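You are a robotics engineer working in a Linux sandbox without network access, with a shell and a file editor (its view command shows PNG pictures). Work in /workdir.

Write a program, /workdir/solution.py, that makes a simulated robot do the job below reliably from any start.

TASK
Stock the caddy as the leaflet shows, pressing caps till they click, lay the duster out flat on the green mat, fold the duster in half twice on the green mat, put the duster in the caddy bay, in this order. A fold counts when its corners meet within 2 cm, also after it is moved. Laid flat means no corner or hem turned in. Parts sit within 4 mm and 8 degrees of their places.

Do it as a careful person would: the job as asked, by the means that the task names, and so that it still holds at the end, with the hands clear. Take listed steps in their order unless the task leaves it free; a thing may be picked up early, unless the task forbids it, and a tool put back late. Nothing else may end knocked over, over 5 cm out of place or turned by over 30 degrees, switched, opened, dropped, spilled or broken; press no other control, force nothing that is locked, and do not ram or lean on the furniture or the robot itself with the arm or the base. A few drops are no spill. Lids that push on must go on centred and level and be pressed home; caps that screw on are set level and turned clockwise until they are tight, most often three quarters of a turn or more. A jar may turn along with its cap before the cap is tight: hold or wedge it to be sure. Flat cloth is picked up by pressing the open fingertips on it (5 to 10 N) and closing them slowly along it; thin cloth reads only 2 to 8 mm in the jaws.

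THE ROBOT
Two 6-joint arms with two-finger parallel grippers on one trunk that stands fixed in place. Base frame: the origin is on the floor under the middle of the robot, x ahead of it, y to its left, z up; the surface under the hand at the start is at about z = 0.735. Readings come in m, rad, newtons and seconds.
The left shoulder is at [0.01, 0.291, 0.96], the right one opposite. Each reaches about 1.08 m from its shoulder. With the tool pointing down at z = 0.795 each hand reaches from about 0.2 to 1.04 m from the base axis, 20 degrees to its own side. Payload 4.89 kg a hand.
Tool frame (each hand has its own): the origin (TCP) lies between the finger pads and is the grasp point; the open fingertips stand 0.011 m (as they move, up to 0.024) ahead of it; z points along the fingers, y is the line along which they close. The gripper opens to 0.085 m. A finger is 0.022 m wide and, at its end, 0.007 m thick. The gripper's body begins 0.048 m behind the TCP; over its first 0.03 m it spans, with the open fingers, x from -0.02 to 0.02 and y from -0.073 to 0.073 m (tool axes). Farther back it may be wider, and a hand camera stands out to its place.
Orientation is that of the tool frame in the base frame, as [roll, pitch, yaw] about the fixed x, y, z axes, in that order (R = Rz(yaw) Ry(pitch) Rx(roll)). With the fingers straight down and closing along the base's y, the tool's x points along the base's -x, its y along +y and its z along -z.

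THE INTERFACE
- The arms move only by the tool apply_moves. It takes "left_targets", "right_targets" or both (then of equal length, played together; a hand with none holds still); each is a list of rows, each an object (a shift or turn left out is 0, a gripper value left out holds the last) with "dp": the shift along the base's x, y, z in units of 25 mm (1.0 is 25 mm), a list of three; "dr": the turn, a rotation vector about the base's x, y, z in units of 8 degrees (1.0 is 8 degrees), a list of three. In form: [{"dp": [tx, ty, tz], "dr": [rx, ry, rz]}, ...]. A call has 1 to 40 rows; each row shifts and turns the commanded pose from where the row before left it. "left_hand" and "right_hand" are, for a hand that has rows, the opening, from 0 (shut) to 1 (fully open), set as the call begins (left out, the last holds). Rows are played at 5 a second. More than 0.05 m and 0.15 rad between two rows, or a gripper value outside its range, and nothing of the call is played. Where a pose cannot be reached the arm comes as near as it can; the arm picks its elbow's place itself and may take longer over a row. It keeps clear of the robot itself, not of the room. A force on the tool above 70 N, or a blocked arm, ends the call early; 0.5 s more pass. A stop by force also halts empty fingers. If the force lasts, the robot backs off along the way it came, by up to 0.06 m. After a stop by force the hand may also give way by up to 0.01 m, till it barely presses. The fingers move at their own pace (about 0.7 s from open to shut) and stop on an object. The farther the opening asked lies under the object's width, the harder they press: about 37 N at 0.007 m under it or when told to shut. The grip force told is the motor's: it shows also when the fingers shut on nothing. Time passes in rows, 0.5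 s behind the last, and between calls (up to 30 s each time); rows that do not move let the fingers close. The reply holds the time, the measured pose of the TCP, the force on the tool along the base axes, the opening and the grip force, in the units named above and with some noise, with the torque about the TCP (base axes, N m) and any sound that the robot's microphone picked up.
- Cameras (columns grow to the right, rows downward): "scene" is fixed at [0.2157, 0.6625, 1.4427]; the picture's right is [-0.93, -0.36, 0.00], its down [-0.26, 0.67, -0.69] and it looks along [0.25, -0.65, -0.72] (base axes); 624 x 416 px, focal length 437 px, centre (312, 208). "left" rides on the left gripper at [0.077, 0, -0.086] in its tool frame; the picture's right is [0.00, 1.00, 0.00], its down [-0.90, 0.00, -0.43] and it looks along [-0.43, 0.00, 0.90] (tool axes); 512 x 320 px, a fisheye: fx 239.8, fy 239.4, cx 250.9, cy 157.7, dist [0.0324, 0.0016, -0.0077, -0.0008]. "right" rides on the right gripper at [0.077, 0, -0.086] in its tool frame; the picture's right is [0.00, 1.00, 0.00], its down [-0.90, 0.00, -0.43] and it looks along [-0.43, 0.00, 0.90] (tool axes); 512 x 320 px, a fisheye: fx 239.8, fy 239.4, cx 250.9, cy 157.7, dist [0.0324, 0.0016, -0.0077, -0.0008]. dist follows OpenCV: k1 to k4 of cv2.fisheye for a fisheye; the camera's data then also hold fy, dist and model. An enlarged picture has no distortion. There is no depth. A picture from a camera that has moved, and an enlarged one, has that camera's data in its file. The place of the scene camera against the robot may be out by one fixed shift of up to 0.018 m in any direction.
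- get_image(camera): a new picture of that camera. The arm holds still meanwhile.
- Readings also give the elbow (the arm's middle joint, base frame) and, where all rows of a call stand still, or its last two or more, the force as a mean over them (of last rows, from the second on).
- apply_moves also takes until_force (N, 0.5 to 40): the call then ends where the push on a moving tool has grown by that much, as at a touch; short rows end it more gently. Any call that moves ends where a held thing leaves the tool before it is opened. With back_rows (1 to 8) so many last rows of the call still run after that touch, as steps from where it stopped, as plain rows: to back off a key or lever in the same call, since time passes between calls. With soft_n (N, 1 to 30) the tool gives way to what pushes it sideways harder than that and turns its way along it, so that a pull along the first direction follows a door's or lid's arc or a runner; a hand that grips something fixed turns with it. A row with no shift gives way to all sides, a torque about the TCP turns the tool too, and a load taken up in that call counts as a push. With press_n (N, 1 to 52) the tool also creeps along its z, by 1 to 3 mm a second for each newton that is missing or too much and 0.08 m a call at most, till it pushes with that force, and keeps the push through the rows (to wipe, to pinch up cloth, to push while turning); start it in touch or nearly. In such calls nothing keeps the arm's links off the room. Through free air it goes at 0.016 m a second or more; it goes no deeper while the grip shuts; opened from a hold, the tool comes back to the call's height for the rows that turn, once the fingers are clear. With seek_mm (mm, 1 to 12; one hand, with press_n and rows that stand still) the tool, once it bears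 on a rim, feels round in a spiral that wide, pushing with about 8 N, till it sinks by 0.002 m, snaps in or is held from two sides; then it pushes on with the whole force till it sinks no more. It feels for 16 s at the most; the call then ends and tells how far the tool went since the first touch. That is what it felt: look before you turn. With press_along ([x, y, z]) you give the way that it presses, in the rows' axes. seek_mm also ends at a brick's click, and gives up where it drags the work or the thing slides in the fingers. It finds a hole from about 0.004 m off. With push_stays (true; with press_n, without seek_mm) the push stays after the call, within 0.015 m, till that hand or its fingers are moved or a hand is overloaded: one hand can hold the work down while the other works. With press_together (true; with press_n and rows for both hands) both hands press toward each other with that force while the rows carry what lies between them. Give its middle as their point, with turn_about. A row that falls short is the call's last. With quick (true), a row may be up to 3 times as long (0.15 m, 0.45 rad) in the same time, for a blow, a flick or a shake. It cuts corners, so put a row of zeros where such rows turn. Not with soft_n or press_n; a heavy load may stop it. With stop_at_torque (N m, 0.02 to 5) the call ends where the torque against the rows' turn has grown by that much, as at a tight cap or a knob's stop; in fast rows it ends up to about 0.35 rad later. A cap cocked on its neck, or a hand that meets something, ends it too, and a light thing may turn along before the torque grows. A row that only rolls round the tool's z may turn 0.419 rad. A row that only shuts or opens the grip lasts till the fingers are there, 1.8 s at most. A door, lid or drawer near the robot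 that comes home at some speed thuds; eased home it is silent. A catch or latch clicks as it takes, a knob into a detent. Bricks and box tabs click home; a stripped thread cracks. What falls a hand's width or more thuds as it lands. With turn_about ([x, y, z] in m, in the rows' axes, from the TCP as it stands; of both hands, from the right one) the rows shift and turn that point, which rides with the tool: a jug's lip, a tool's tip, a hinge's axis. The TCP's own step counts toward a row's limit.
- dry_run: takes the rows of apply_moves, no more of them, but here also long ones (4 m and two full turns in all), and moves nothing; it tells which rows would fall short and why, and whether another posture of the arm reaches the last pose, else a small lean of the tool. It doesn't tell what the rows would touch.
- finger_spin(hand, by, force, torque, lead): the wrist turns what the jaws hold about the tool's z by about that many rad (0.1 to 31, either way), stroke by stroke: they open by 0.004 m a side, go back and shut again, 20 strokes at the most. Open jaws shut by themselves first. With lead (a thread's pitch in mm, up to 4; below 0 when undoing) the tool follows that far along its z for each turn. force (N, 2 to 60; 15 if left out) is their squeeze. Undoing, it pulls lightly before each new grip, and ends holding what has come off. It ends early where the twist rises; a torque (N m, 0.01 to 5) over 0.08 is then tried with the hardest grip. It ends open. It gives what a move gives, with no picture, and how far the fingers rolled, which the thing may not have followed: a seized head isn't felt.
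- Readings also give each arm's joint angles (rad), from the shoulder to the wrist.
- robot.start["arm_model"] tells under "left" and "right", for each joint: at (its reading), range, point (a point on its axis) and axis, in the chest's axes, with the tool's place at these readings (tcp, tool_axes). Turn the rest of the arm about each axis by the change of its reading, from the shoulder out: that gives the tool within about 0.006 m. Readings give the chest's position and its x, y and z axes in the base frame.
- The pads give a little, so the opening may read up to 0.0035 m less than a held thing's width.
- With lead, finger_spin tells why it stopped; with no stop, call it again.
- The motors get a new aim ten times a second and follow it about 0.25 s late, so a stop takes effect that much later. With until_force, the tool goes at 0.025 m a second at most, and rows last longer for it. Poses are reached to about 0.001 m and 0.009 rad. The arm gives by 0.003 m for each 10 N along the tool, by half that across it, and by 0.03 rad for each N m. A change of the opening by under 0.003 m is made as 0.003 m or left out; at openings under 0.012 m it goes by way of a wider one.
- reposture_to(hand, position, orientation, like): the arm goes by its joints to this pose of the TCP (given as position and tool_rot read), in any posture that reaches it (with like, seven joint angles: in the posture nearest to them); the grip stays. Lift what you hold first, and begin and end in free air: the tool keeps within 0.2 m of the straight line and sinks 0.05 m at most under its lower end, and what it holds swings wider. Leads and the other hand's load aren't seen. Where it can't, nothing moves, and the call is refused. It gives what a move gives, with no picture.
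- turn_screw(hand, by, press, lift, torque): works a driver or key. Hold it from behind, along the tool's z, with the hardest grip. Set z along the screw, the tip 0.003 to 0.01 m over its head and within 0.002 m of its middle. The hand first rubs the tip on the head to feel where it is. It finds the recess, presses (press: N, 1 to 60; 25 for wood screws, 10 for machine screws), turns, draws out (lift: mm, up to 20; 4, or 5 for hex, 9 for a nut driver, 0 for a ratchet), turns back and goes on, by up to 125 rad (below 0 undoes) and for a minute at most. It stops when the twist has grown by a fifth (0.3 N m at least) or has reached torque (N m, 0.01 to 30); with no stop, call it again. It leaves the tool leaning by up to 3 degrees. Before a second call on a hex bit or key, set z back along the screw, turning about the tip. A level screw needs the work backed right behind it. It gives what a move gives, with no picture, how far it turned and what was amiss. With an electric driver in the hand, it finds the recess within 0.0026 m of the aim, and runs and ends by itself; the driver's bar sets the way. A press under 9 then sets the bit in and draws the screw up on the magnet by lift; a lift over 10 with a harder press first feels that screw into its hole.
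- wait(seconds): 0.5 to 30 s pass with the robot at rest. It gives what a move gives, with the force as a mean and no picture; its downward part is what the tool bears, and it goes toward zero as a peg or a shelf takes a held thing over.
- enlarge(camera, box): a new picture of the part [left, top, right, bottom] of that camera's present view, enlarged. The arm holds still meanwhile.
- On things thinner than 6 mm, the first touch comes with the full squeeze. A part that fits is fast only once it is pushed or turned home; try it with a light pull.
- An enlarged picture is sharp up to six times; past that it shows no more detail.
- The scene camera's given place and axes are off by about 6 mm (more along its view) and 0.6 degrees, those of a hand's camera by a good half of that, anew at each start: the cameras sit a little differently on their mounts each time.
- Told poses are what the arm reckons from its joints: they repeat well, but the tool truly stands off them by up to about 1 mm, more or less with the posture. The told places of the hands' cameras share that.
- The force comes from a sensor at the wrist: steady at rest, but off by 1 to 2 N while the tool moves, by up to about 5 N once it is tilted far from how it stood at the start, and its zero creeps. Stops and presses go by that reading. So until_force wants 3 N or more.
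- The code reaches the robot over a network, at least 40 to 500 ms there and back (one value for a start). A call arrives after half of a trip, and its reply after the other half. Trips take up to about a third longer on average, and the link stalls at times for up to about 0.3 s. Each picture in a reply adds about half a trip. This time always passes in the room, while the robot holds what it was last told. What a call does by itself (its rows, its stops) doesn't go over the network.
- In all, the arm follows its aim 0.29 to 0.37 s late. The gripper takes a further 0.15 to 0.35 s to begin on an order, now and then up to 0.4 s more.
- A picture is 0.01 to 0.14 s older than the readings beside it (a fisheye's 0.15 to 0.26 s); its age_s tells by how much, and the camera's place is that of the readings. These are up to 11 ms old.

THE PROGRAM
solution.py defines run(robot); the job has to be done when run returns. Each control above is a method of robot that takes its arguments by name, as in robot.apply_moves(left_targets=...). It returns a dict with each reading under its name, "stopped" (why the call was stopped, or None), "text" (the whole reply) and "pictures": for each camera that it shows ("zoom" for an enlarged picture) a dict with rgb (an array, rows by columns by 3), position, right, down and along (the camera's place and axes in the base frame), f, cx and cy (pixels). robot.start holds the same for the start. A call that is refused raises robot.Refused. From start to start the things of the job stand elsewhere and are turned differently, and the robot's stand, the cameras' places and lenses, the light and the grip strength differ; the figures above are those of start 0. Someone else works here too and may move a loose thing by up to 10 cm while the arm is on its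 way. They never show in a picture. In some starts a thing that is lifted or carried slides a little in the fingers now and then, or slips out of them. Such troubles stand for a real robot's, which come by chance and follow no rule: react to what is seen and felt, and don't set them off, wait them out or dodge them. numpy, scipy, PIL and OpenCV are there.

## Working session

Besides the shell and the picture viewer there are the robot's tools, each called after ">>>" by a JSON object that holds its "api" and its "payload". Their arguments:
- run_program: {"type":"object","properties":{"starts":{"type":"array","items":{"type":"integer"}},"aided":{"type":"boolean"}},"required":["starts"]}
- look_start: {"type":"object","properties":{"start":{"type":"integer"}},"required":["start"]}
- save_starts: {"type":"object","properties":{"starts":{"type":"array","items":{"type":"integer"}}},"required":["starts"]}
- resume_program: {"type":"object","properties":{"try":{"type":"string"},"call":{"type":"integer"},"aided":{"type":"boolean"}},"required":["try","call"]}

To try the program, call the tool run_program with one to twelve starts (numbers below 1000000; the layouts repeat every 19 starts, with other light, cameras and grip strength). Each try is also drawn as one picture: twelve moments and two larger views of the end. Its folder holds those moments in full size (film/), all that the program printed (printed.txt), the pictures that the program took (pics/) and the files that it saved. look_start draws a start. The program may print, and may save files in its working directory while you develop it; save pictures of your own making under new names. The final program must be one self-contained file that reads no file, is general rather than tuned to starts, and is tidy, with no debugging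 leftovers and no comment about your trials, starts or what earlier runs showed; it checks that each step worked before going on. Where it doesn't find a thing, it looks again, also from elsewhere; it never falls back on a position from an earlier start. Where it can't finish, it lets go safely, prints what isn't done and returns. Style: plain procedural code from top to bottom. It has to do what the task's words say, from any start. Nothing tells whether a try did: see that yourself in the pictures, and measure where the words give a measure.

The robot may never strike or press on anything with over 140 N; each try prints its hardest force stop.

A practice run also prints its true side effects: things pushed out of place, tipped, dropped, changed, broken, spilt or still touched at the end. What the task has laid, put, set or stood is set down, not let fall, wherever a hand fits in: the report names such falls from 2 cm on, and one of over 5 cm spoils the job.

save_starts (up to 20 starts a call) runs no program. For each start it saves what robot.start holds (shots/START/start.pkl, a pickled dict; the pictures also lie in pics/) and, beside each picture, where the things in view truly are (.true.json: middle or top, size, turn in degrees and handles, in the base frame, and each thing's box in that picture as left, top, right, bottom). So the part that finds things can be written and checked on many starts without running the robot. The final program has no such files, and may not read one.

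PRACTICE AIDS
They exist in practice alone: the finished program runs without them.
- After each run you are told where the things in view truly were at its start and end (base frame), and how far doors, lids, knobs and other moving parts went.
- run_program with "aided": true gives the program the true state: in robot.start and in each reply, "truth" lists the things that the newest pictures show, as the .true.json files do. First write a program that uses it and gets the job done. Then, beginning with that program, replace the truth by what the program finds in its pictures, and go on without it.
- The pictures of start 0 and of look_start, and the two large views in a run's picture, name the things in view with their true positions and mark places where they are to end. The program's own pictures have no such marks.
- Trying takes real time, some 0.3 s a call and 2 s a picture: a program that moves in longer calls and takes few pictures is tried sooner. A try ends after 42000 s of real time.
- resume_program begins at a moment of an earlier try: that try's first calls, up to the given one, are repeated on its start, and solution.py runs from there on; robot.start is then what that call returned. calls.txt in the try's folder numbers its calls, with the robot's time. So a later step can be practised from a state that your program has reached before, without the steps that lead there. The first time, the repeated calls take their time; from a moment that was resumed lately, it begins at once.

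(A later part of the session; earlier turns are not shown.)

```bash
cd /workdir && cat src/p1_base.py
```

```text
"""Stock the cleaning caddy, spread the duster, fold it twice and put it in the caddy bay.

A hand's pose is six numbers: the TCP (x, y, z), the yaw of the tool, and its lean, a level
vector that points where the fingers point and is as long as their angle from straight down.
"""
import cv2
import numpy as np
from scipy import ndimage
from scipy.optimize import least_squares
from scipy.spatial import ConvexHull
from scipy.spatial.transform import Rotation

TABLE = 0.735
OPEN = 0.085
CLEAR = 0.93
UP = np.array([0.0, 0.0, 1.0])
SIDE = {"left": 1, "right": -1}
OTHER = {"left": "right", "right": "left"}
DOWN = np.diag([-1.0, 1.0, -1.0])
LENS = np.array([0.077, 0.0, -0.086])
LENS_AXES = np.array([[0.0, -0.903, -0.43], [1.0, 0.0, 0.0], [0.0, -0.43, 0.903]])

# Hue from and to, in degrees, and the least and most saturation.
PAINTS = {"red": (345, 17, 0.45, 2), "orange": (17, 30, 0.62, 2), "brown": (25, 41, 0.42, 0.75),
          "yellow": (38, 64, 0.55, 2), "green": (78, 122, 0.40, 2), "mat": (112, 160, 0.17, 0.45),
          "teal": (160, 198, 0.25, 2), "blue": (198, 240, 0.20, 2)}

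bot = {}


# ---------------------------------------------------------------- geometry

def heading(angle):
    return np.array([np.cos(angle), np.sin(angle), 0.0])


def bearing(vector):
    return np.arctan2(vector[1], vector[0])


def spin(angle):
    return Rotation.from_rotvec([0.0, 0.0, angle]).as_matrix()


def wrap(angle, period=2 * np.pi):
    return (angle + period / 2) % period - period / 2


def length(vector):
    return np.linalg.norm(vector, axis=-1)


def unit(vector):
    return vector / (length(vector)[..., None] + 1e-12)


def at_height(point, z):
    return np.array([point[0], point[1], z])


def pose(point, yaw=0.0, lean=0.0, toward=None):
    """The fingers lean toward the bearing given, or else away from the hand's camera."""
    way = heading(yaw if toward is None else toward)
    return np.array([*point, yaw, lean * way[0], lean * way[1]])


def shifted(start, shift):
    return start + np.array([*shift, 0.0, 0.0, 0.0])


def raised(where, z):
    return np.array([where[0], where[1], z, *where[3:]])


def tool_axes(where):
    return Rotation.from_rotvec([where[5], -where[4], 0.0]).as_matrix() @ spin(where[3]) @ DOWN


def pose_from(point, axes, near):
    """The pose with these tool axes, its yaw counted so as to lie near the one given."""
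    lean = unit(axes[:2, 2]) * np.arccos(np.clip(-axes[2, 2], -1, 1))
    twist = Rotation.from_rotvec([lean[1], -lean[0], 0.0]).as_matrix().T @ axes @ DOWN
    return np.array([*point, near + wrap(bearing(twist[:, 0]) - near), *lean])


def carried(where, point, goal, turn):
    """The pose at which a point that rides with the tool is at the goal, after a turn by that rotation vector."""
    turning = Rotation.from_rotvec(turn).as_matrix()
    return pose_from(goal + turning @ (where[:3] - point), turning @ tool_axes(where), where[3] + turn[2])


def fingertips(where):
    return where[:3] + 0.024 * tool_axes(where)[:, 2]


def on_tips(point, yaw, lean):
    """The pose at which the shut fingertips are at the point."""
    where = np.array([0.0, 0.0, 0.0, yaw, lean[0], lean[1]])
    return shifted(where, point - fingertips(where))


# ---------------------------------------------------------------- readings and moves

def here(hand):
    now = bot["now"]
    axes = Rotation.from_euler("xyz", now[hand + "_tool_rot"]).as_matrix()
    joints = now[hand + "_joint angles"]
    return pose_from(now[hand + "_position"], axes, SIDE[hand] * (joints[6] - joints[0]))


def gap(hand):
    return bot["now"][hand + "_gripper_width"]


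def force(hand):
    return np.array(bot["now"][hand + "_force"])


def easy_yaw(hand, point):
    """The yaw at which the wrist stands in the middle of its range."""
    reach = point[:2] - shoulder(hand)[:2]
    return bearing(reach) + SIDE[hand] * np.arcsin(min(1.0, 0.13 / length(reach)))


def wrist_spared(hand, where, turn):
    """The grip, or the same one with the hand half a turn round if its wrist would come to its end during the turn."""
    off = where[3] + turn / 2 - easy_yaw(hand, where)
    if abs(off) + abs(turn) / 2 < 2.5 or abs(off) < np.pi / 2:
        return where
    return np.array([*where[:3], where[3] - np.pi * np.sign(off), *where[4:]])


def rows_through(start, path):
    rows = []
    for before, after in zip([start, *path], path):
        turn = Rotation.from_matrix(tool_axes(after) @ tool_axes(before).T).as_rotvec()
        rows.append({"dp": ((after[:3] - before[:3]) / 0.025).tolist(),
                     "dr": (turn / np.radians(8)).tolist()})
    return rows


def play(paths, jaws=None, **options):
    """Run the hands through lists of poses; returns why they were stopped, or None."""
    rows = {hand: rows_through(here(hand), path) for hand, path in paths.items()}
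    for hand, opening in (jaws or {}).items():
        options[hand + "_hand"] = float(np.clip(opening / OPEN, 0, 1))
    count = len(next(iter(rows.values())))
    calls = -(-count // 40)
    for k in range(calls):
        part = slice(k * count // calls, (k + 1) * count // calls)
        targets = {hand + "_targets": rows[hand][part] for hand in rows}
        bot["now"] = bot["robot"].apply_moves(**targets, **options)
        bot["clicks"] += sum(line.startswith("heard") and ("snap" in line or "click" in line)
                             for line in bot["now"]["text"].splitlines())
        stopped = bot["now"]["stopped"]
        if stopped and ("passed its limit" in stopped or "blocked" in stopped):
            raise RuntimeError("an arm ran into something")
        if stopped:
            return stopped
    return None


def line(starts, goals, step=0.045, turn=0.13, ease=0.0):
    """Straight paths of equal length; ease, up to 1, softens their start and end."""
    need = max(max(length(goals[h][:3] - starts[h][:3]) / step,
                   (abs(goals[h][3] - starts[h][3]) + length(goals[h][4:] - starts[h][4:])) / turn)
               for h in goals)
    count = max(1, int(np.ceil(need * (1 + ease))))
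    share = np.arange(1, count + 1) / count
    share = share - ease * np.sin(2 * np.pi * share) / (2 * np.pi)
    return {h: [starts[h] + s * (goals[h] - starts[h]) for s in share] for h in goals}


def route(stops, **pace):
    """One path through several sets of goals."""
    starts = {hand: here(hand) for hand in stops[0]}
    paths = {hand: [] for hand in starts}
    for goals in stops:
        for hand, part in line(starts, goals, **pace).items():
            paths[hand] += part
        starts = goals
    return paths


def move(*stops, jaws=None, **pace):
    """Go through the goals; False if something left the fingers on the way."""
    if play(route(stops, **pace), jaws):
        return False
    for _ in range(2):
        if max(length(here(hand)[:3] - goal[:3]) for hand, goal in stops[-1].items()) < 0.015:
            return True
        play(route(stops[-1:], step=0.02))
    raise RuntimeError("a hand can't get to where it is needed")


def short_hands(*stops):
    paths = route(stops, step=0.25, turn=0.6)
    targets = {hand + "_targets": rows_through(here(hand), paths[hand]) for hand in paths}
    text = bot["robot"].dry_run(**targets)["text"]
    if "every row is in reach" in text:
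        return []
    return [hand for hand in paths if hand + " hand would" in text] or list(paths)


def reachable(*stops):
    return not short_hands(*stops)


def shoulder(hand):
    return np.array([0.06, 0.42 * SIDE[hand], 0.96])


def eased(hand, where, level_pads):
    """The pose leaning a little more, so that a far wrist comes nearer and one at the body moves off."""
    wrist = where[:3] - 0.26 * tool_axes(where)[:, 2]
    change = np.zeros(3)
    if length(wrist - shoulder(hand)) > 0.80:
        change = unit(at_height(wrist - shoulder(hand), 0.0))
    elif wrist[0] < 0.36:
        change = heading(np.pi)
    if level_pads:
        change = heading(where[3]) * np.sign(change @ heading(where[3]))
    return on_tips(fingertips(where), where[3], where[4:] + 0.1 * change[:2])


def within_reach(*stops, level_pads=False):
    """The goals, with the hands leaning as they must to get there; None if no lean will do."""
    for _ in range(5 if level_pads else 9):
        short = short_hands(*stops)
        if not short:
            return stops
        stops = [{hand: eased(hand, where, level_pads) if hand in short else where for hand, where in goals.items()}
                 for goals in stops]
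    return None


def stay(hands, rows=2, jaws=None, **options):
    return play({hand: [here(hand)] * rows for hand in hands}, jaws, **options)


def set_jaws(jaws):
    stay(list(jaws), 2, jaws)


def feel(goals, newtons, step=0.005):
    """Creep toward the goals; True if something was met on the way."""
    return play(route([goals], step=step), until_force=newtons) is not None


def parked(hand):
    return pose([0.46, 0.50 * SIDE[hand] + 0.08, 1.10])


def park(*hands):
    """Rise clear of everything on the table, then go aside."""
    hands = [hand for hand in hands if length(here(hand) - parked(hand)) > 0.03]
    if hands:
        move({hand: raised(here(hand), max(0.95, here(hand)[2])) for hand in hands}, {hand: parked(hand) for hand in hands})


# ---------------------------------------------------------------- cameras

def corrected(view, mount):
    """The view with its camera shifted and turned by mount, in the tool's axes."""
    told = np.array([view["right"], view["down"], view["along"]]).T
    return dict(view, origin=view["position"] + view["tool"] @ mount[:3],
                axes=Rotation.from_rotvec(view["tool"] @ mount[3:]).as_matrix() @ told)


def project(view, points):
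    x, y, z = np.moveaxis((points - view["origin"]) @ view["axes"], -1, 0)
    if view.get("model") != "fisheye":
        z = np.maximum(z, 1e-4)
        return np.stack([view["cx"] + view["f"] * x / z, view["cy"] + view["f"] * y / z], -1)
    off = np.hypot(x, y) + 1e-12
    angle = np.arctan2(off, z)
    scale = angle * np.polyval([*view["dist"][::-1], 1.0], angle ** 2) / off
    return np.stack([view["cx"] + view["f"] * x * scale, view["cy"] + view["fy"] * y * scale], -1)


def look(hand, point, size):
    """An enlarged picture of a field of that size round the point."""
    where = here(hand)
    axes = tool_axes(where)
    lens = dict(bot["lens"][hand], origin=where[:3] + axes @ LENS, axes=axes @ LENS_AXES)
    half = min(158.0, lens["f"] * np.arctan(size / 2 / length(point - lens["origin"])))
    u, v = np.clip(project(lens, point), half, np.array([512, 320]) - half)
    box = [float(edge) for edge in (u - half, v - half, u + half, v + half)]
    picture = bot["robot"].enlarge(camera=hand, box=box)["pictures"]["zoom"]
    view = dict(picture, tool=axes, size=size, colour=picture["rgb"].astype(np.float32) * bot["balance"][hand])
    log_view(view)
    return corrected(view, bot["mount"][hand])


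def viewpoint(point, distance, yaw=0.0, slant=0.0, toward=None):
    """The pose from which the camera sees the point clear of the fingers, at that slant from above."""
    where = pose([0.0, 0.0, 0.0], yaw, slant, toward)
    where[4:] -= 0.15 * heading(yaw)[:2]
    where[:3] = point - tool_axes(where) @ (LENS + distance * np.array([-np.sin(0.15), 0.0, np.cos(0.15)]))
    return where


def go_and_face(hand, point, distance, yaw=0.0, slant=0.0, toward=None):
    """Rise, and go to that viewpoint or one like it that is in reach."""
    risen = raised(here(hand), max(CLEAR, here(hand)[2]))
    goals = [viewpoint(point, distance, yaw + turn, slant * share, toward)
             for share in (1.0, 0.6) for turn in (0.0, 0.7, -0.7, 1.4, -1.4)]
    goals += [viewpoint(point, distance, yaw, slant + more) for more in (0.3, 0.6)]
    goal = next((goal for goal in goals if reachable({hand: risen}, {hand: goal})), None)
    if goal is not None:
        move({hand: risen}, {hand: goal})
        stay([hand], 1)


def look_from(hand, point, distance, yaw=0.0, slant=0.0, toward=None, field=0.74):
    """A picture from that viewpoint; field is its size as a share of the distance."""
    go_and_face(hand, point, distance, yaw, slant, toward)
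    return look(hand, point, field * distance)


def sample(image, pixels):
    pixels = pixels.astype(np.float32)
    return cv2.remap(image, pixels[..., 0], pixels[..., 1], cv2.INTER_LINEAR)


def plan_view(view, centre, half, z, cell=0.001):
    """The picture laid out on a level plane: its colours, and the place of each cell."""
    steps = np.arange(half, -half, -cell)
    x, y = np.meshgrid(centre[0] + steps, centre[1] + steps, indexing="ij")
    places = np.stack([x, y, np.full_like(x, z)], -1)
    return sample(view["colour"], project(view, places)), places


def tint(colour):
    """Hue in degrees, saturation from 0 to 1, and brightness."""
    soft = cv2.GaussianBlur(colour, (3, 3), 0)
    return np.moveaxis(cv2.cvtColor(soft, cv2.COLOR_RGB2HSV), -1, 0)


def paint(colour, name):
    hue, saturation, brightness = tint(colour)
    if name == "black":
        return brightness < 0.3 * np.percentile(brightness, 90)
    hue_from, hue_to, least, most = PAINTS[name]
    return ((hue - hue_from) % 360 < (hue_to - hue_from) % 360) & (least < saturation) & (saturation < most) & (brightness > 20)


def largest(mask):
    labels, count = ndimage.label(mask)
    if count == 0:
        return mask
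    return labels == 1 + np.argmax(np.bincount(labels.ravel())[1:])


def on_level(view, pixel, z):
    """Where the line of sight through a pixel meets that height."""
    ray = view["axes"] @ [pixel[0] - view["cx"], pixel[1] - view["cy"], view["f"]]
    return view["origin"] + ray * (z - view["origin"][2]) / min(ray[2], -1e-6)
```

```bash
cd /workdir && cat src/p3_cloth.py
```

```text
# ---------------------------------------------------------------- seeing the mat and the duster

CLOTH = 0.296
MAT_TOP = 0.737
SCOOP_LEAN = 0.7


def mat_point(along, across, z=MAT_TOP):
    return at_height(bot["mat"]["centre"], z) + spin(bot["mat"]["yaw"]) @ [along, across, 0.0]


def locate_mat():
    for x, y in ((0.55, 0.22), (0.50, 0.05), (0.60, 0.40), (0.40, 0.22)):
        spot = np.array([x, y, MAT_TOP])
        for _ in range(2):
            colour, places = plan_view(look_from("left", spot, 0.55, field=1.15), spot, 0.36, MAT_TOP, 0.002)
            green = largest(ndimage.binary_opening(paint(colour, "mat"), iterations=3))
            log_picture("mat", colour * (1 - 0.5 * green[..., None]))
            if green.sum() < 5000:
                break
            centre, sides, angle = cv2.minAreaRect((places[green][:, :2] * 1000).astype(np.float32))
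            spot = at_height(np.array(centre) / 1000, MAT_TOP)
            log("mat", spot.round(3), np.round(sides), round(angle, 1))
            if 385 < min(sides) and max(sides) < 440:
                handy = np.clip([0.52, 0.15, MAT_TOP], spot - [0.03, 0.018, 0.0], spot + [0.025, 0.0, 0.0])
                bot["mat"] = {"middle": spot, "centre": handy, "yaw": wrap(np.radians(angle), np.pi / 2)}
                return
    raise RuntimeError("the green mat is not to be seen")


def duster_outline(view, centre):
    """The duster's outline on a level plane, anticlockwise with a point every millimetre."""
    colour, places = plan_view(view, centre, 0.30, centre[2] + 0.002)
    mask = ndimage.binary_fill_holes(largest(ndimage.binary_opening(paint(colour, "yellow"), iterations=2)))
    log_picture("plan", colour)
    if mask.sum() < 4000:
        return None
    cells = max(cv2.findContours(mask.astype(np.uint8), cv2.RETR_EXTERNAL, cv2.CHAIN_APPROX_NONE)[0], key=len)[:, 0]
    rim = ndimage.gaussian_filter1d(places[cells[:, 1], cells[:, 0], :2], 1.2, axis=0, mode="wrap")
    if area(rim) < 0:
        rim = rim[::-1]
    rim = np.vstack([rim, rim[:1]])
    run = np.concatenate([[0.0], np.cumsum(length(np.diff(rim, axis=0)))])
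    marks = np.arange(0.0, run[-1], 0.001)
    return np.stack([np.interp(marks, run, rim[:, 0]), np.interp(marks, run, rim[:, 1])], -1)


def view_duster(spot, distance):
    """Look down on the duster, first at that spot and then all over the table; returns its outline."""
    for lookout in [spot, *(mat_point(along, across) for across in (-0.33, 0.0, -0.6, 0.3) for along in (0.18, -0.12))]:
        for _ in range(3):
            hand = "left" if lookout[1] > mat_point(0.0, -0.2)[1] else "right"
            park(OTHER[hand])
            if gap(hand) < OPEN - 0.005:
                set_jaws({hand: OPEN})
            rim = duster_outline(look_from(hand, lookout, distance, field=0.95), lookout)
            log_truth("view", None)
            if rim is None:
                break
            middle = (rim.min(0) + rim.max(0)) / 2
            if np.abs(rim - lookout[:2]).max() < 0.42 * distance or length(middle - lookout[:2]) < 0.02:
                return rim
            lookout = at_height(middle, spot[2])
    raise RuntimeError("the duster is not to be found")


def cross(a, b):
    return a[..., 0] * b[..., 1] - a[..., 1] * b[..., 0]


def area(rim):
    return cross(rim, np.roll(rim, -1, axis=0)).sum() / 2


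def rim_at(rim, mark):
    return rim[mark % len(rim)]


def stretch_of(rim, first, last):
    return rim_at(rim, np.arange(first, first + (last - first) % len(rim) + 1))


def bulge(points):
    return np.abs(cross(unit(points[-1] - points[0]), points - points[0])).max()


def tip_at(rim, mark):
    """A tip of the outline: its point, its two arms, the angle between them and the way that halves it."""
    back, ahead = (unit(rim_at(rim, mark + 42 * sense) - rim_at(rim, mark + 6 * sense)) for sense in (-1, 1))
    angle = (bearing(back) - bearing(ahead)) % (2 * np.pi)
    return {"mark": mark, "point": rim[mark], "back": back, "ahead": ahead, "angle": angle,
            "inward": heading(bearing(ahead) + angle / 2)[:2]}


def tips_of(rim, arm=28):
    before, after = unit(rim - np.roll(rim, arm, axis=0)), unit(np.roll(rim, -arm, axis=0) - rim)
    turn = np.arctan2(cross(before, after), (before * after).sum(-1))
    marks = np.flatnonzero((turn > 0.7) & (turn == ndimage.maximum_filter1d(turn, 2 * arm, mode="wrap")))
    return [tip_at(rim, mark) for mark in marks]


def likely_edges(rim):
    """Pairs of tips that may be the two ends of one hem, the likeliest first."""
    found = []
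    for first in tips_of(rim):
        for last in tips_of(rim):
            span, along = length(last["point"] - first["point"]), unit(last["point"] - first["point"])
            skews = np.arccos(np.clip([first["ahead"] @ along, -last["back"] @ along], -1, 1))
            oddness = np.abs(np.array([first["angle"], last["angle"]]) - np.pi / 2)
            if 0.17 < span < 0.32 and ((skews < 0.6) & (oddness < 0.35)).any() and skews.max() < 0.9:
                found.append((skews.sum() + oddness.sum() + 15 * abs(span - CLOTH) + along @ [0.1, 0.4], first, last))
    found.sort(key=lambda entry: entry[0])
    log("edges", [(round(float(flaw), 2), a["point"].round(2).tolist(), b["point"].round(2).tolist()) for flaw, a, b in found])
    return [(first, last) for _, first, last in found if clear_of_caddy(first["point"]) and clear_of_caddy(last["point"])]


def four_corners(rim):
    """The marks of the outline's points nearest the corners of the rectangle round it, anticlockwise."""
    box = cv2.boxPoints(cv2.minAreaRect((rim * 1000).astype(np.float32))) / 1000.0
    if area(box) < 0:
        box = box[::-1]
    outward = unit(unit(box - np.roll(box, 1, axis=0)) + unit(box - np.roll(box, -1, axis=0)))
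    return np.argmax(rim @ outward.T, axis=0)


def frame_of(rim):
    """Where the lines of the outline's four sides meet, anticlockwise."""
    marks = four_corners(rim)
    sides = [stretch_of(rim, a, b) for a, b in zip(marks, np.roll(marks, -1))]
    starts, ends = (np.array([side[k * len(side) // 6:(k + 2) * len(side) // 6 + 1].mean(0) for side in sides]) for k in (1, 3))
    ways, last_ways = unit(ends - starts), np.roll(unit(ends - starts), 1, axis=0)
    return starts + ways * (cross(np.roll(starts, 1, axis=0) - starts, last_ways) / (cross(ways, last_ways) + 1e-9))[:, None]


def midline(rim, way):
    """Of the two lines that halve the duster, the one nearer that way: its start, its end and its direction."""
    frame = frame_of(rim)
    halves = np.array([at_height(point, MAT_TOP) for point in (frame + np.roll(frame, 1, axis=0)) / 2])
    ways = unit(halves - np.roll(halves, 2, axis=0))
    k = np.argmax(ways @ way)
    return halves[k - 2], halves[k], ways[k]


def folded(rim, folds):
    """Is this the outline of the duster with so many folds, its layers flush and no corner or hem turned in?"""
    frame = frame_of(rim)
    sides = np.sort(length(frame - np.roll(frame, 1, axis=0)))
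    surplus = sides - CLOTH * np.repeat([0.5 if folds > 0 else 1.0, 0.5 if folds > 1 else 1.0], 2)
    lacks = length(rim[:, None] - frame).min(0)
    inside = np.array([cv2.pointPolygonTest(frame.astype(np.float32), point.tolist(), True) for point in rim[::4]])
    log("folded?", folds, "share", round(area(rim) / CLOTH ** 2, 2), *(((surplus * 1000).round(), (lacks * 1000).round(), round(inside.min() * 1000), round(inside.max() * 1000)) if abs(surplus).max() < 0.05 else ()))
    most = 0.014 if folds else 0.0125 if in_a_row("smoothed") > 1 else 0.009
    return abs(surplus).max() < 0.016 and lacks.max() < most and abs(inside).max() < 0.012


def on_mat(rim):
    return (np.abs((rim - bot["mat"]["middle"][:2]) @ spin(bot["mat"]["yaw"])[:2, :2]) < [0.212, 0.202]).all()


def on_caddy(points):
    """Level points in the caddy's own axes."""
    return (points[..., :2] - bot["caddy"]["place"][:2]) @ bot["caddy"]["axes"][:2, :2]


def clear_of_caddy(spot):
    """Is there room for a pinch at the spot, off the bay's walls and away from the parts?"""
    own = on_caddy(spot)
    return abs(np.abs(own).max() - 0.099) > 0.045 and length(SOCKETS[:, :2] - own).min() > 0.125


# ---------------------------------------------------------------- pinching and laying

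def holds_cloth(hand):
    return 0.0006 < gap(hand) < 0.02


def pinch(goals, opening=0.04, slack=0.0):
    """Press the open fingertips on the cloth at these poses, close them along it by steps, and shut them clear of the table.

    Two hands first slide toward each other by the slack, so that they don't pull the cloth from one another."""
    hands = sorted(goals, reverse=True)
    stops = within_reach({h: raised(goals[h], 0.90) for h in hands}, goals, level_pads=True)
    if not stops:
        return False
    move(*stops, jaws={h: opening for h in hands})
    log_lever(hands, True)
    for hand in hands:
        feel({hand: raised(here(hand), 0.752)}, 3)
    stay(hands, 2, press_n=5)
    log_lever(hands, False)
    if slack:
        apart = unit(at_height(goals["left"] - goals["right"], 0.0))
        play(route([{h: shifted(here(h), -SIDE[h] * slack * apart) for h in hands}], step=0.005), press_n=5)
    for width in np.linspace(opening, 0.01, 5)[1:]:
        stay(hands, 1, {h: width for h in hands}, press_n=5)
    move({h: shifted(here(h), 0.004 * UP) for h in hands})
    set_jaws({h: 0.0 for h in hands})
    log("pinched", hands, [gap(h) for h in hands], [float(round(here(h)[2], 4)) for h in hands])
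    return all(holds_cloth(h) for h in hands)


def scoop(hand, edge, inward, layers, push=0.007):
    """Take all layers by their edge: one pad pushes against it on the mat and lifts it, and the other closes on it."""
    wide, floor = 0.055 if layers < 4 else 0.07, 0.0
    slant = (0.0004 + 0.002 * layers) / wide
    yaw = grip_across(edge, inward, 0.0)[3]

    def pad_at(reach, height, lean, opening=wide):
        where = pose([0.0, 0.0, 0.0], yaw, lean, bearing(inward))
        across = np.sin(lean) * UP + np.cos(lean) * inward
        ahead = (0.024 - 0.013 * (opening / OPEN) ** 2.7) * tool_axes(where)[:, 2]
        middle = edge + reach * inward + (floor + height) * UP + opening / 2 * across
        return {hand: carried(where, ahead, middle, across * np.sign(inward[1]) * tilt * (lean - slant))}

    for tilt in (0.0, 0.25, 0.5, -0.25, 0.75):
        approach = pad_at(-0.015, 0.15, slant), pad_at(-0.015, 0.012, slant)
        if reachable(*approach, *(pad_at(push + 0.012, 0.013, SCOOP_LEAN, opening) for opening in (wide, 0.0))):
            break
    else:
        return False
    move(*approach, jaws={hand: wide})
    for _ in range(3):
        feel(pad_at(-0.015, -0.006, slant), 3)
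        if here(hand)[2] < pad_at(0.0, 0.004, slant)[hand][2]:
            break
    else:
        return False
    floor = here(hand)[2] - pad_at(0.0, 0.0, slant)[hand][2]
    play(route([pad_at(push, 0.0, slant)], step=0.004), press_n=3)
    play(route([pad_at(push + 0.006, 0.006, slant), pad_at(push + 0.011, 0.011, SCOOP_LEAN / 2),
                pad_at(push + 0.012, 0.013, SCOOP_LEAN)], step=0.003, turn=0.09))
    log_peek(hand)
    for opening in np.linspace(wide, 0.0, 5)[1:]:
        play(route([pad_at(push + 0.012, 0.013, SCOOP_LEAN, opening)]), {hand: opening})
    stay([hand], 2)
    log("scooped", hand, layers, tilt, round(floor, 4), gap(hand))
    return 0.0018 < gap(hand) < 0.0025 * layers


def let_go():
    """Open the hands that are down at the cloth and draw them off it, back along the fingers and then up."""
    hands = [hand for hand in SIDE if here(hand)[2] < 0.85 or holds_cloth(hand)]
    if hands:
        set_jaws({hand: max(0.016, gap(hand) + 0.008) for hand in hands})
        away = {hand: shifted(here(hand), [*(-0.055 * here(hand)[4:]), 0.015]) for hand in hands}
        play(route([away, {hand: shifted(away[hand], 0.06 * UP) for hand in hands}], step=0.012))
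        play(route([{hand: raised(here(hand), max(0.90, here(hand)[2])) for hand in hands}]))


def set_down():
    """Lower the duster onto the mat if a hand still holds it up, and let go."""
    high = [hand for hand in SIDE if holds_cloth(hand) and fingertips(here(hand))[2] > MAT_TOP + 0.04]
    if len(high) == 1 and not holds_cloth(OTHER[high[0]]):
        park(OTHER[high[0]])
    if high:
        middle = np.mean([fingertips(here(hand)) for hand in high], axis=0)
        goals = mat_point(-0.08, 0.0, min(middle[2], MAT_TOP + 0.25)), mat_point(0.07, 0.0, MAT_TOP + 0.03)
        carry(*({hand: shifted(here(hand), goal - middle) for hand in high} for goal in goals), step=0.02)
    let_go()


def grip_across(spot, way, liked, z=0.772):
    """The pose for a pinch at the spot, with the fingers closing along that way and a yaw near the liked one."""
    return pose(at_height(spot, z), liked + wrap(bearing(way) + np.pi / 2 - liked, np.pi))


def stretch():
    """Draw the hands apart until the cloth between them is just taut; returns the span between the fingertips."""
    left, right = here("left"), here("right")
    way = unit(left[:3] - right[:3])
    feel({"left": shifted(left, way * (0.45 - length(left[:3] - right[:3])))}, 4)
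    span = length(fingertips(here("left")) - fingertips(here("right"))) - 0.006
    log("span", round(span, 3), force("left"), force("right"), gap("left"), gap("right"))
    return span


def pair_poses(along, height, span, yaws, tip=0.42):
    """Both hands side by side over the mat, leaning in toward each other and, by tip, back."""
    return {hand: on_tips(mat_point(along, side * span / 2, MAT_TOP + height), yaws[hand],
                          spin(bot["mat"]["yaw"]) @ [-tip, -side * 0.42, 0.0]) for hand, side in SIDE.items()}


def carry(*stops, **pace):
    """Move what the hands hold through the goals; False if they are out of reach or it slips."""
    stops = within_reach(*stops)
    return bool(stops) and move(*stops, **pace)


def lay_out(twists=(0.0, 0.0)):
    """Both hands hold the duster: lift it, pull it taut and draw it out over the mat from near to far.

    The left hand has turned by the twists when the duster hangs and when it lies, the right one the other way."""
    left, right = here("left"), here("right")
    apart = fingertips(left) - fingertips(right)
    turn = wrap(bot["mat"]["yaw"] + np.pi / 2 - bearing(apart))
    hanging, lying = ({"left": left[3] + turn + twist, "right": right[3] + turn - twist} for twist in twists)
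    if not carry({h: shifted(here(h), 0.05 * UP) for h in SIDE}, pair_poses(-0.10, 0.33, length(apart) - 0.01, hanging, 0.2),
                 step=0.03, ease=0.5):
        return
    span = stretch()
    log_truth("stretched", "left")
    if holds_cloth("left") and holds_cloth("right") and carry(pair_poses(-0.22, 0.30, span, hanging), step=0.025, ease=1.0):
        stay(list(SIDE), 3)
        carry(pair_poses(-0.12, 0.225, span, hanging), pair_poses(0.075, 0.045, span, lying),
              pair_poses(0.125, 0.016, span, lying), step=0.02)


def trail_way():
    return heading(bot["mat"]["yaw"] + 1.21)


def trail_out(*course):
    """Hang the duster over the mat and lower it, so that its lowest tip trails; each stop is a run, a height and a lean."""
    start = here("right")
    for back in (0.0, 0.05, 0.10):
        top, *lower = (on_tips(mat_point(0.0, 0.0, MAT_TOP + height) + max(run - back, -0.28) * trail_way(), start[3], lean * trail_way())
                       for run, height, lean in course)
        risen = pose(at_height(0.7 * start + 0.3 * top, top[2] + 0.06), start[3], 0.5, bearing(top[:3] - shoulder("right")))
        stops = within_reach(*({"right": where} for where in (shifted(start, 0.12 * UP), risen, top, *lower)))
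        if stops:
            return move(*stops[:3], step=0.035, ease=0.8) and not stay(["right"], 3) and move(*stops[3:], step=0.02)
    return False


def open_by_trailing(rim, tries):
    """Hang the duster up by a tip and trail it. If it hangs long, take its other end too and lay it out between the hands."""
    middle = rim.mean(0)
    liked = trail_way()[:2] * (0.5 if bot["lays"] else 0.0)
    tips = sorted(tips_of(rim), key=lambda tip: 0.06 * abs(tip["angle"] - np.pi / 2) - length(tip["point"] - middle) - tip["point"] @ liked)
    outer = [(tip["point"] + 0.028 * tip["inward"], tip["inward"]) for tip in tips]
    inner = [(point + share * (middle - point), middle - point) for share in (0.7, 0.35) for point in rim[::60]]
    spots = [entry for group, count in ((outer, 2), (inner, 1)) for entry in
             [(spot, way) for spot, way in group if clear_of_caddy(spot) and length(spot - shoulder("right")[:2]) < 0.91][:count]]
    if not spots:
        park("right")
        if clear_of_caddy(middle) and pinch({"left": grip_across(middle, heading(tries), easy_yaw("left", middle), 0.81)}):
            carry({"left": shifted(here("left"), 0.25 * UP)}, step=0.03)
        return "missed"
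    park("left")
    spot, way = spots[tries % len(spots)]
    if not (pinch({"right": grip_across(spot, way, easy_yaw("right", spot), 0.81)})
            and trail_out((0.12, 0.385, 0.7), (-0.15, 0.255, 0.5), (-0.24, 0.17, 0.4))):
        return "missed"
    set_jaws({"left": OPEN})
    rim = duster_outline(look_from("left", mat_point(0.0, -0.03), 0.42, -0.9, field=0.9), mat_point(0.0, -0.03))
    log_truth("trails", "right")
    end = rim is not None and tip_at(rim, np.argmax(rim @ trail_way()[:2]))
    if (end and (end["point"] - fingertips(here("right"))[:2]) @ trail_way()[:2] > 0.17
            and pinch({"left": grip_across(end["point"] + 0.026 * end["inward"], end["inward"], -0.6, 0.79)})):
        lay_out()
        return "trailed"
    park("left")
    trail_out((0.12, 0.29, 0.6), (-0.16, 0.14, 0.5), (-0.25, 0.03, 0.4))
    return "dragged"


def lay_by_edge(first, last, middle, depth):
    """Pinch the duster at both ends of a hem and lay it out; False if the hands can't get at them.

    With a depth it is pinched farther in, a corner close to the middle by that much, so that only the top layer comes up."""
    along = unit(last["point"] - first["point"])
    turns_over = along @ heading(1.2)[:2] < 0
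    tips = dict(zip(SIDE, (first, last) if turns_over else (last, first)))
    facing = bearing(tips["left"]["point"] - tips["right"]["point"]) - np.pi / 2
    twists = (np.pi / 4, np.pi / 2) if turns_over else (-np.pi / 4, 0.0)
    deeper = {hand: depth * (length(tip["point"] - middle) < 0.185) for hand, tip in tips.items()}
    slack = 0.012 if depth else 0.0
    grips = {hand: wrist_spared(hand, grip_across(tip["point"] + (0.02 + max(deeper[hand], slack)) * tip["inward"], tip["inward"],
                                                  facing - SIDE[hand] * (np.pi / 2 + twists[0])),
                                bot["mat"]["yaw"] - facing + SIDE[hand] * max(twists, key=abs)) for hand, tip in tips.items()}
    if (length(grips["left"][:2] - grips["right"][:2]) < 0.17
            or not within_reach({h: raised(grips[h], 0.90) for h in SIDE}, grips, level_pads=True)):
        return False
    log("edge lay", "flip" if turns_over else "same", list(deeper.values()), [round(grips[h][3], 1) for h in SIDE])
    if pinch(grips, 0.046, slack) and not any(deeper[hand] and gap(hand) > 0.0033 for hand in SIDE):
        lay_out(twists)
    return True


def touch_down(hand, grip, opening):
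    """Set the open fingertips on the cloth; False if the place is out of reach."""
    stops = within_reach({hand: raised(grip, 0.88)}, {hand: grip}, level_pads=True)
    if stops:
        move(*stops, jaws={hand: opening})
        feel({hand: raised(here(hand), 0.752)}, 3)
    return bool(stops)


def draw_out(hand, tip, out, lack):
    """One fingertip pins the cloth while the other, pressing on the corner's tip, opens and draws it out."""
    inset = 0.024 + 0.005 * (in_a_row("smoothed") % 2)
    if touch_down(hand, grip_across(tip - inset * out, out, -SIDE[hand] * 0.6, 0.785), 0.036):
        stay([hand], 2, press_n=5)
        start = here(hand)
        for run in np.linspace(0.0, lack + 0.002, 2 + int(lack / 0.007))[1:]:
            play({hand: [raised(shifted(start, run / 2 * out), here(hand)[2])]}, {hand: 0.036 + run}, press_n=5)
        move({hand: raised(here(hand), 0.79)}, step=0.008)
        move({hand: raised(here(hand), 0.88)})


def wipe_out(hand, tip, out, lack):
    """Stroke a corner that lies turned in outward, with a pad just clear of the flat cloth."""
    behind = max(0.027, lack + 0.006)
    if touch_down(hand, grip_across(tip - (behind - 0.03) * out, out, -SIDE[hand] * 0.6, 0.785), 0.06):
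        low = shifted(here(hand), 0.0065 * UP)
        end = shifted(low, (behind + lack + 0.003) * out)
        play(route([{hand: low}, {hand: end}, {hand: raised(end, 0.79)}], step=0.008))
        play(route([{hand: raised(end, 0.88)}]))


def smooth_corners(rim):
    """Where the duster lies square but for its corners, smooth those; False if it doesn't, or if that has stopped helping."""
    frame = frame_of(rim)
    outs = unit(frame - frame.mean(0))
    lacks = (frame * outs).sum(1) - (rim @ outs.T).max(0)
    if (np.abs(length(frame - np.roll(frame, 1, axis=0)) - CLOTH).max() > 0.016 or not 0.006 < lacks.max() < 0.05
            or in_a_row("smoothed") > 1 and lacks.sum() > bot["lack"] - 0.003):
        return False
    bot["lack"] = lacks.sum()
    fronts = [rim[rim @ out > (rim @ out).max() - 0.004] for out in outs]
    blunt = [lack > 0.023 or lack > 0.011 and np.ptp(cross(out, front)) > 0.025 for out, lack, front in zip(outs, lacks, fronts)]
    for k in sorted(np.flatnonzero(lacks > 0.005), key=lambda k: (blunt[k], outs[k, 1])):
        hand = "left" if outs[k, 1] > 0 else "right"
        log("corner", hand, round(lacks[k], 3), "wipe" if blunt[k] else "draw")
        park(OTHER[hand])
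        tip = at_height(fronts[k].mean(0) + 0.0017 * outs[k], MAT_TOP)
        if blunt[k]:
            wipe_out(hand, tip, at_height(outs[k], 0.0), lacks[k])
            break
        draw_out(hand, tip, at_height(outs[k], 0.0), lacks[k])
    return True


def in_a_row(name):
    """How many of the latest steps with the duster went by that name."""
    return next((k for k, past in enumerate(reversed(bot["lays"])) if past != name), len(bot["lays"]))


def spread(rim):
    """Take one step toward a duster that lies flat, the finest that its state allows; returns that step's name."""
    share = area(rim) / CLOTH ** 2
    if share > 0.85 and on_mat(rim) and smooth_corners(rim):
        return "smoothed"
    depth = (0.014, 0.038, 0.026)[in_a_row("laid") % 3] if share < 0.66 else 0.0
    if share > (0.33 if in_a_row("laid") < 4 else 0.8) and any(lay_by_edge(*edge, rim.mean(0), depth) for edge in likely_edges(rim)):
        return "laid"
    return open_by_trailing(rim, in_a_row("missed") + in_a_row("dragged") // 3)
```

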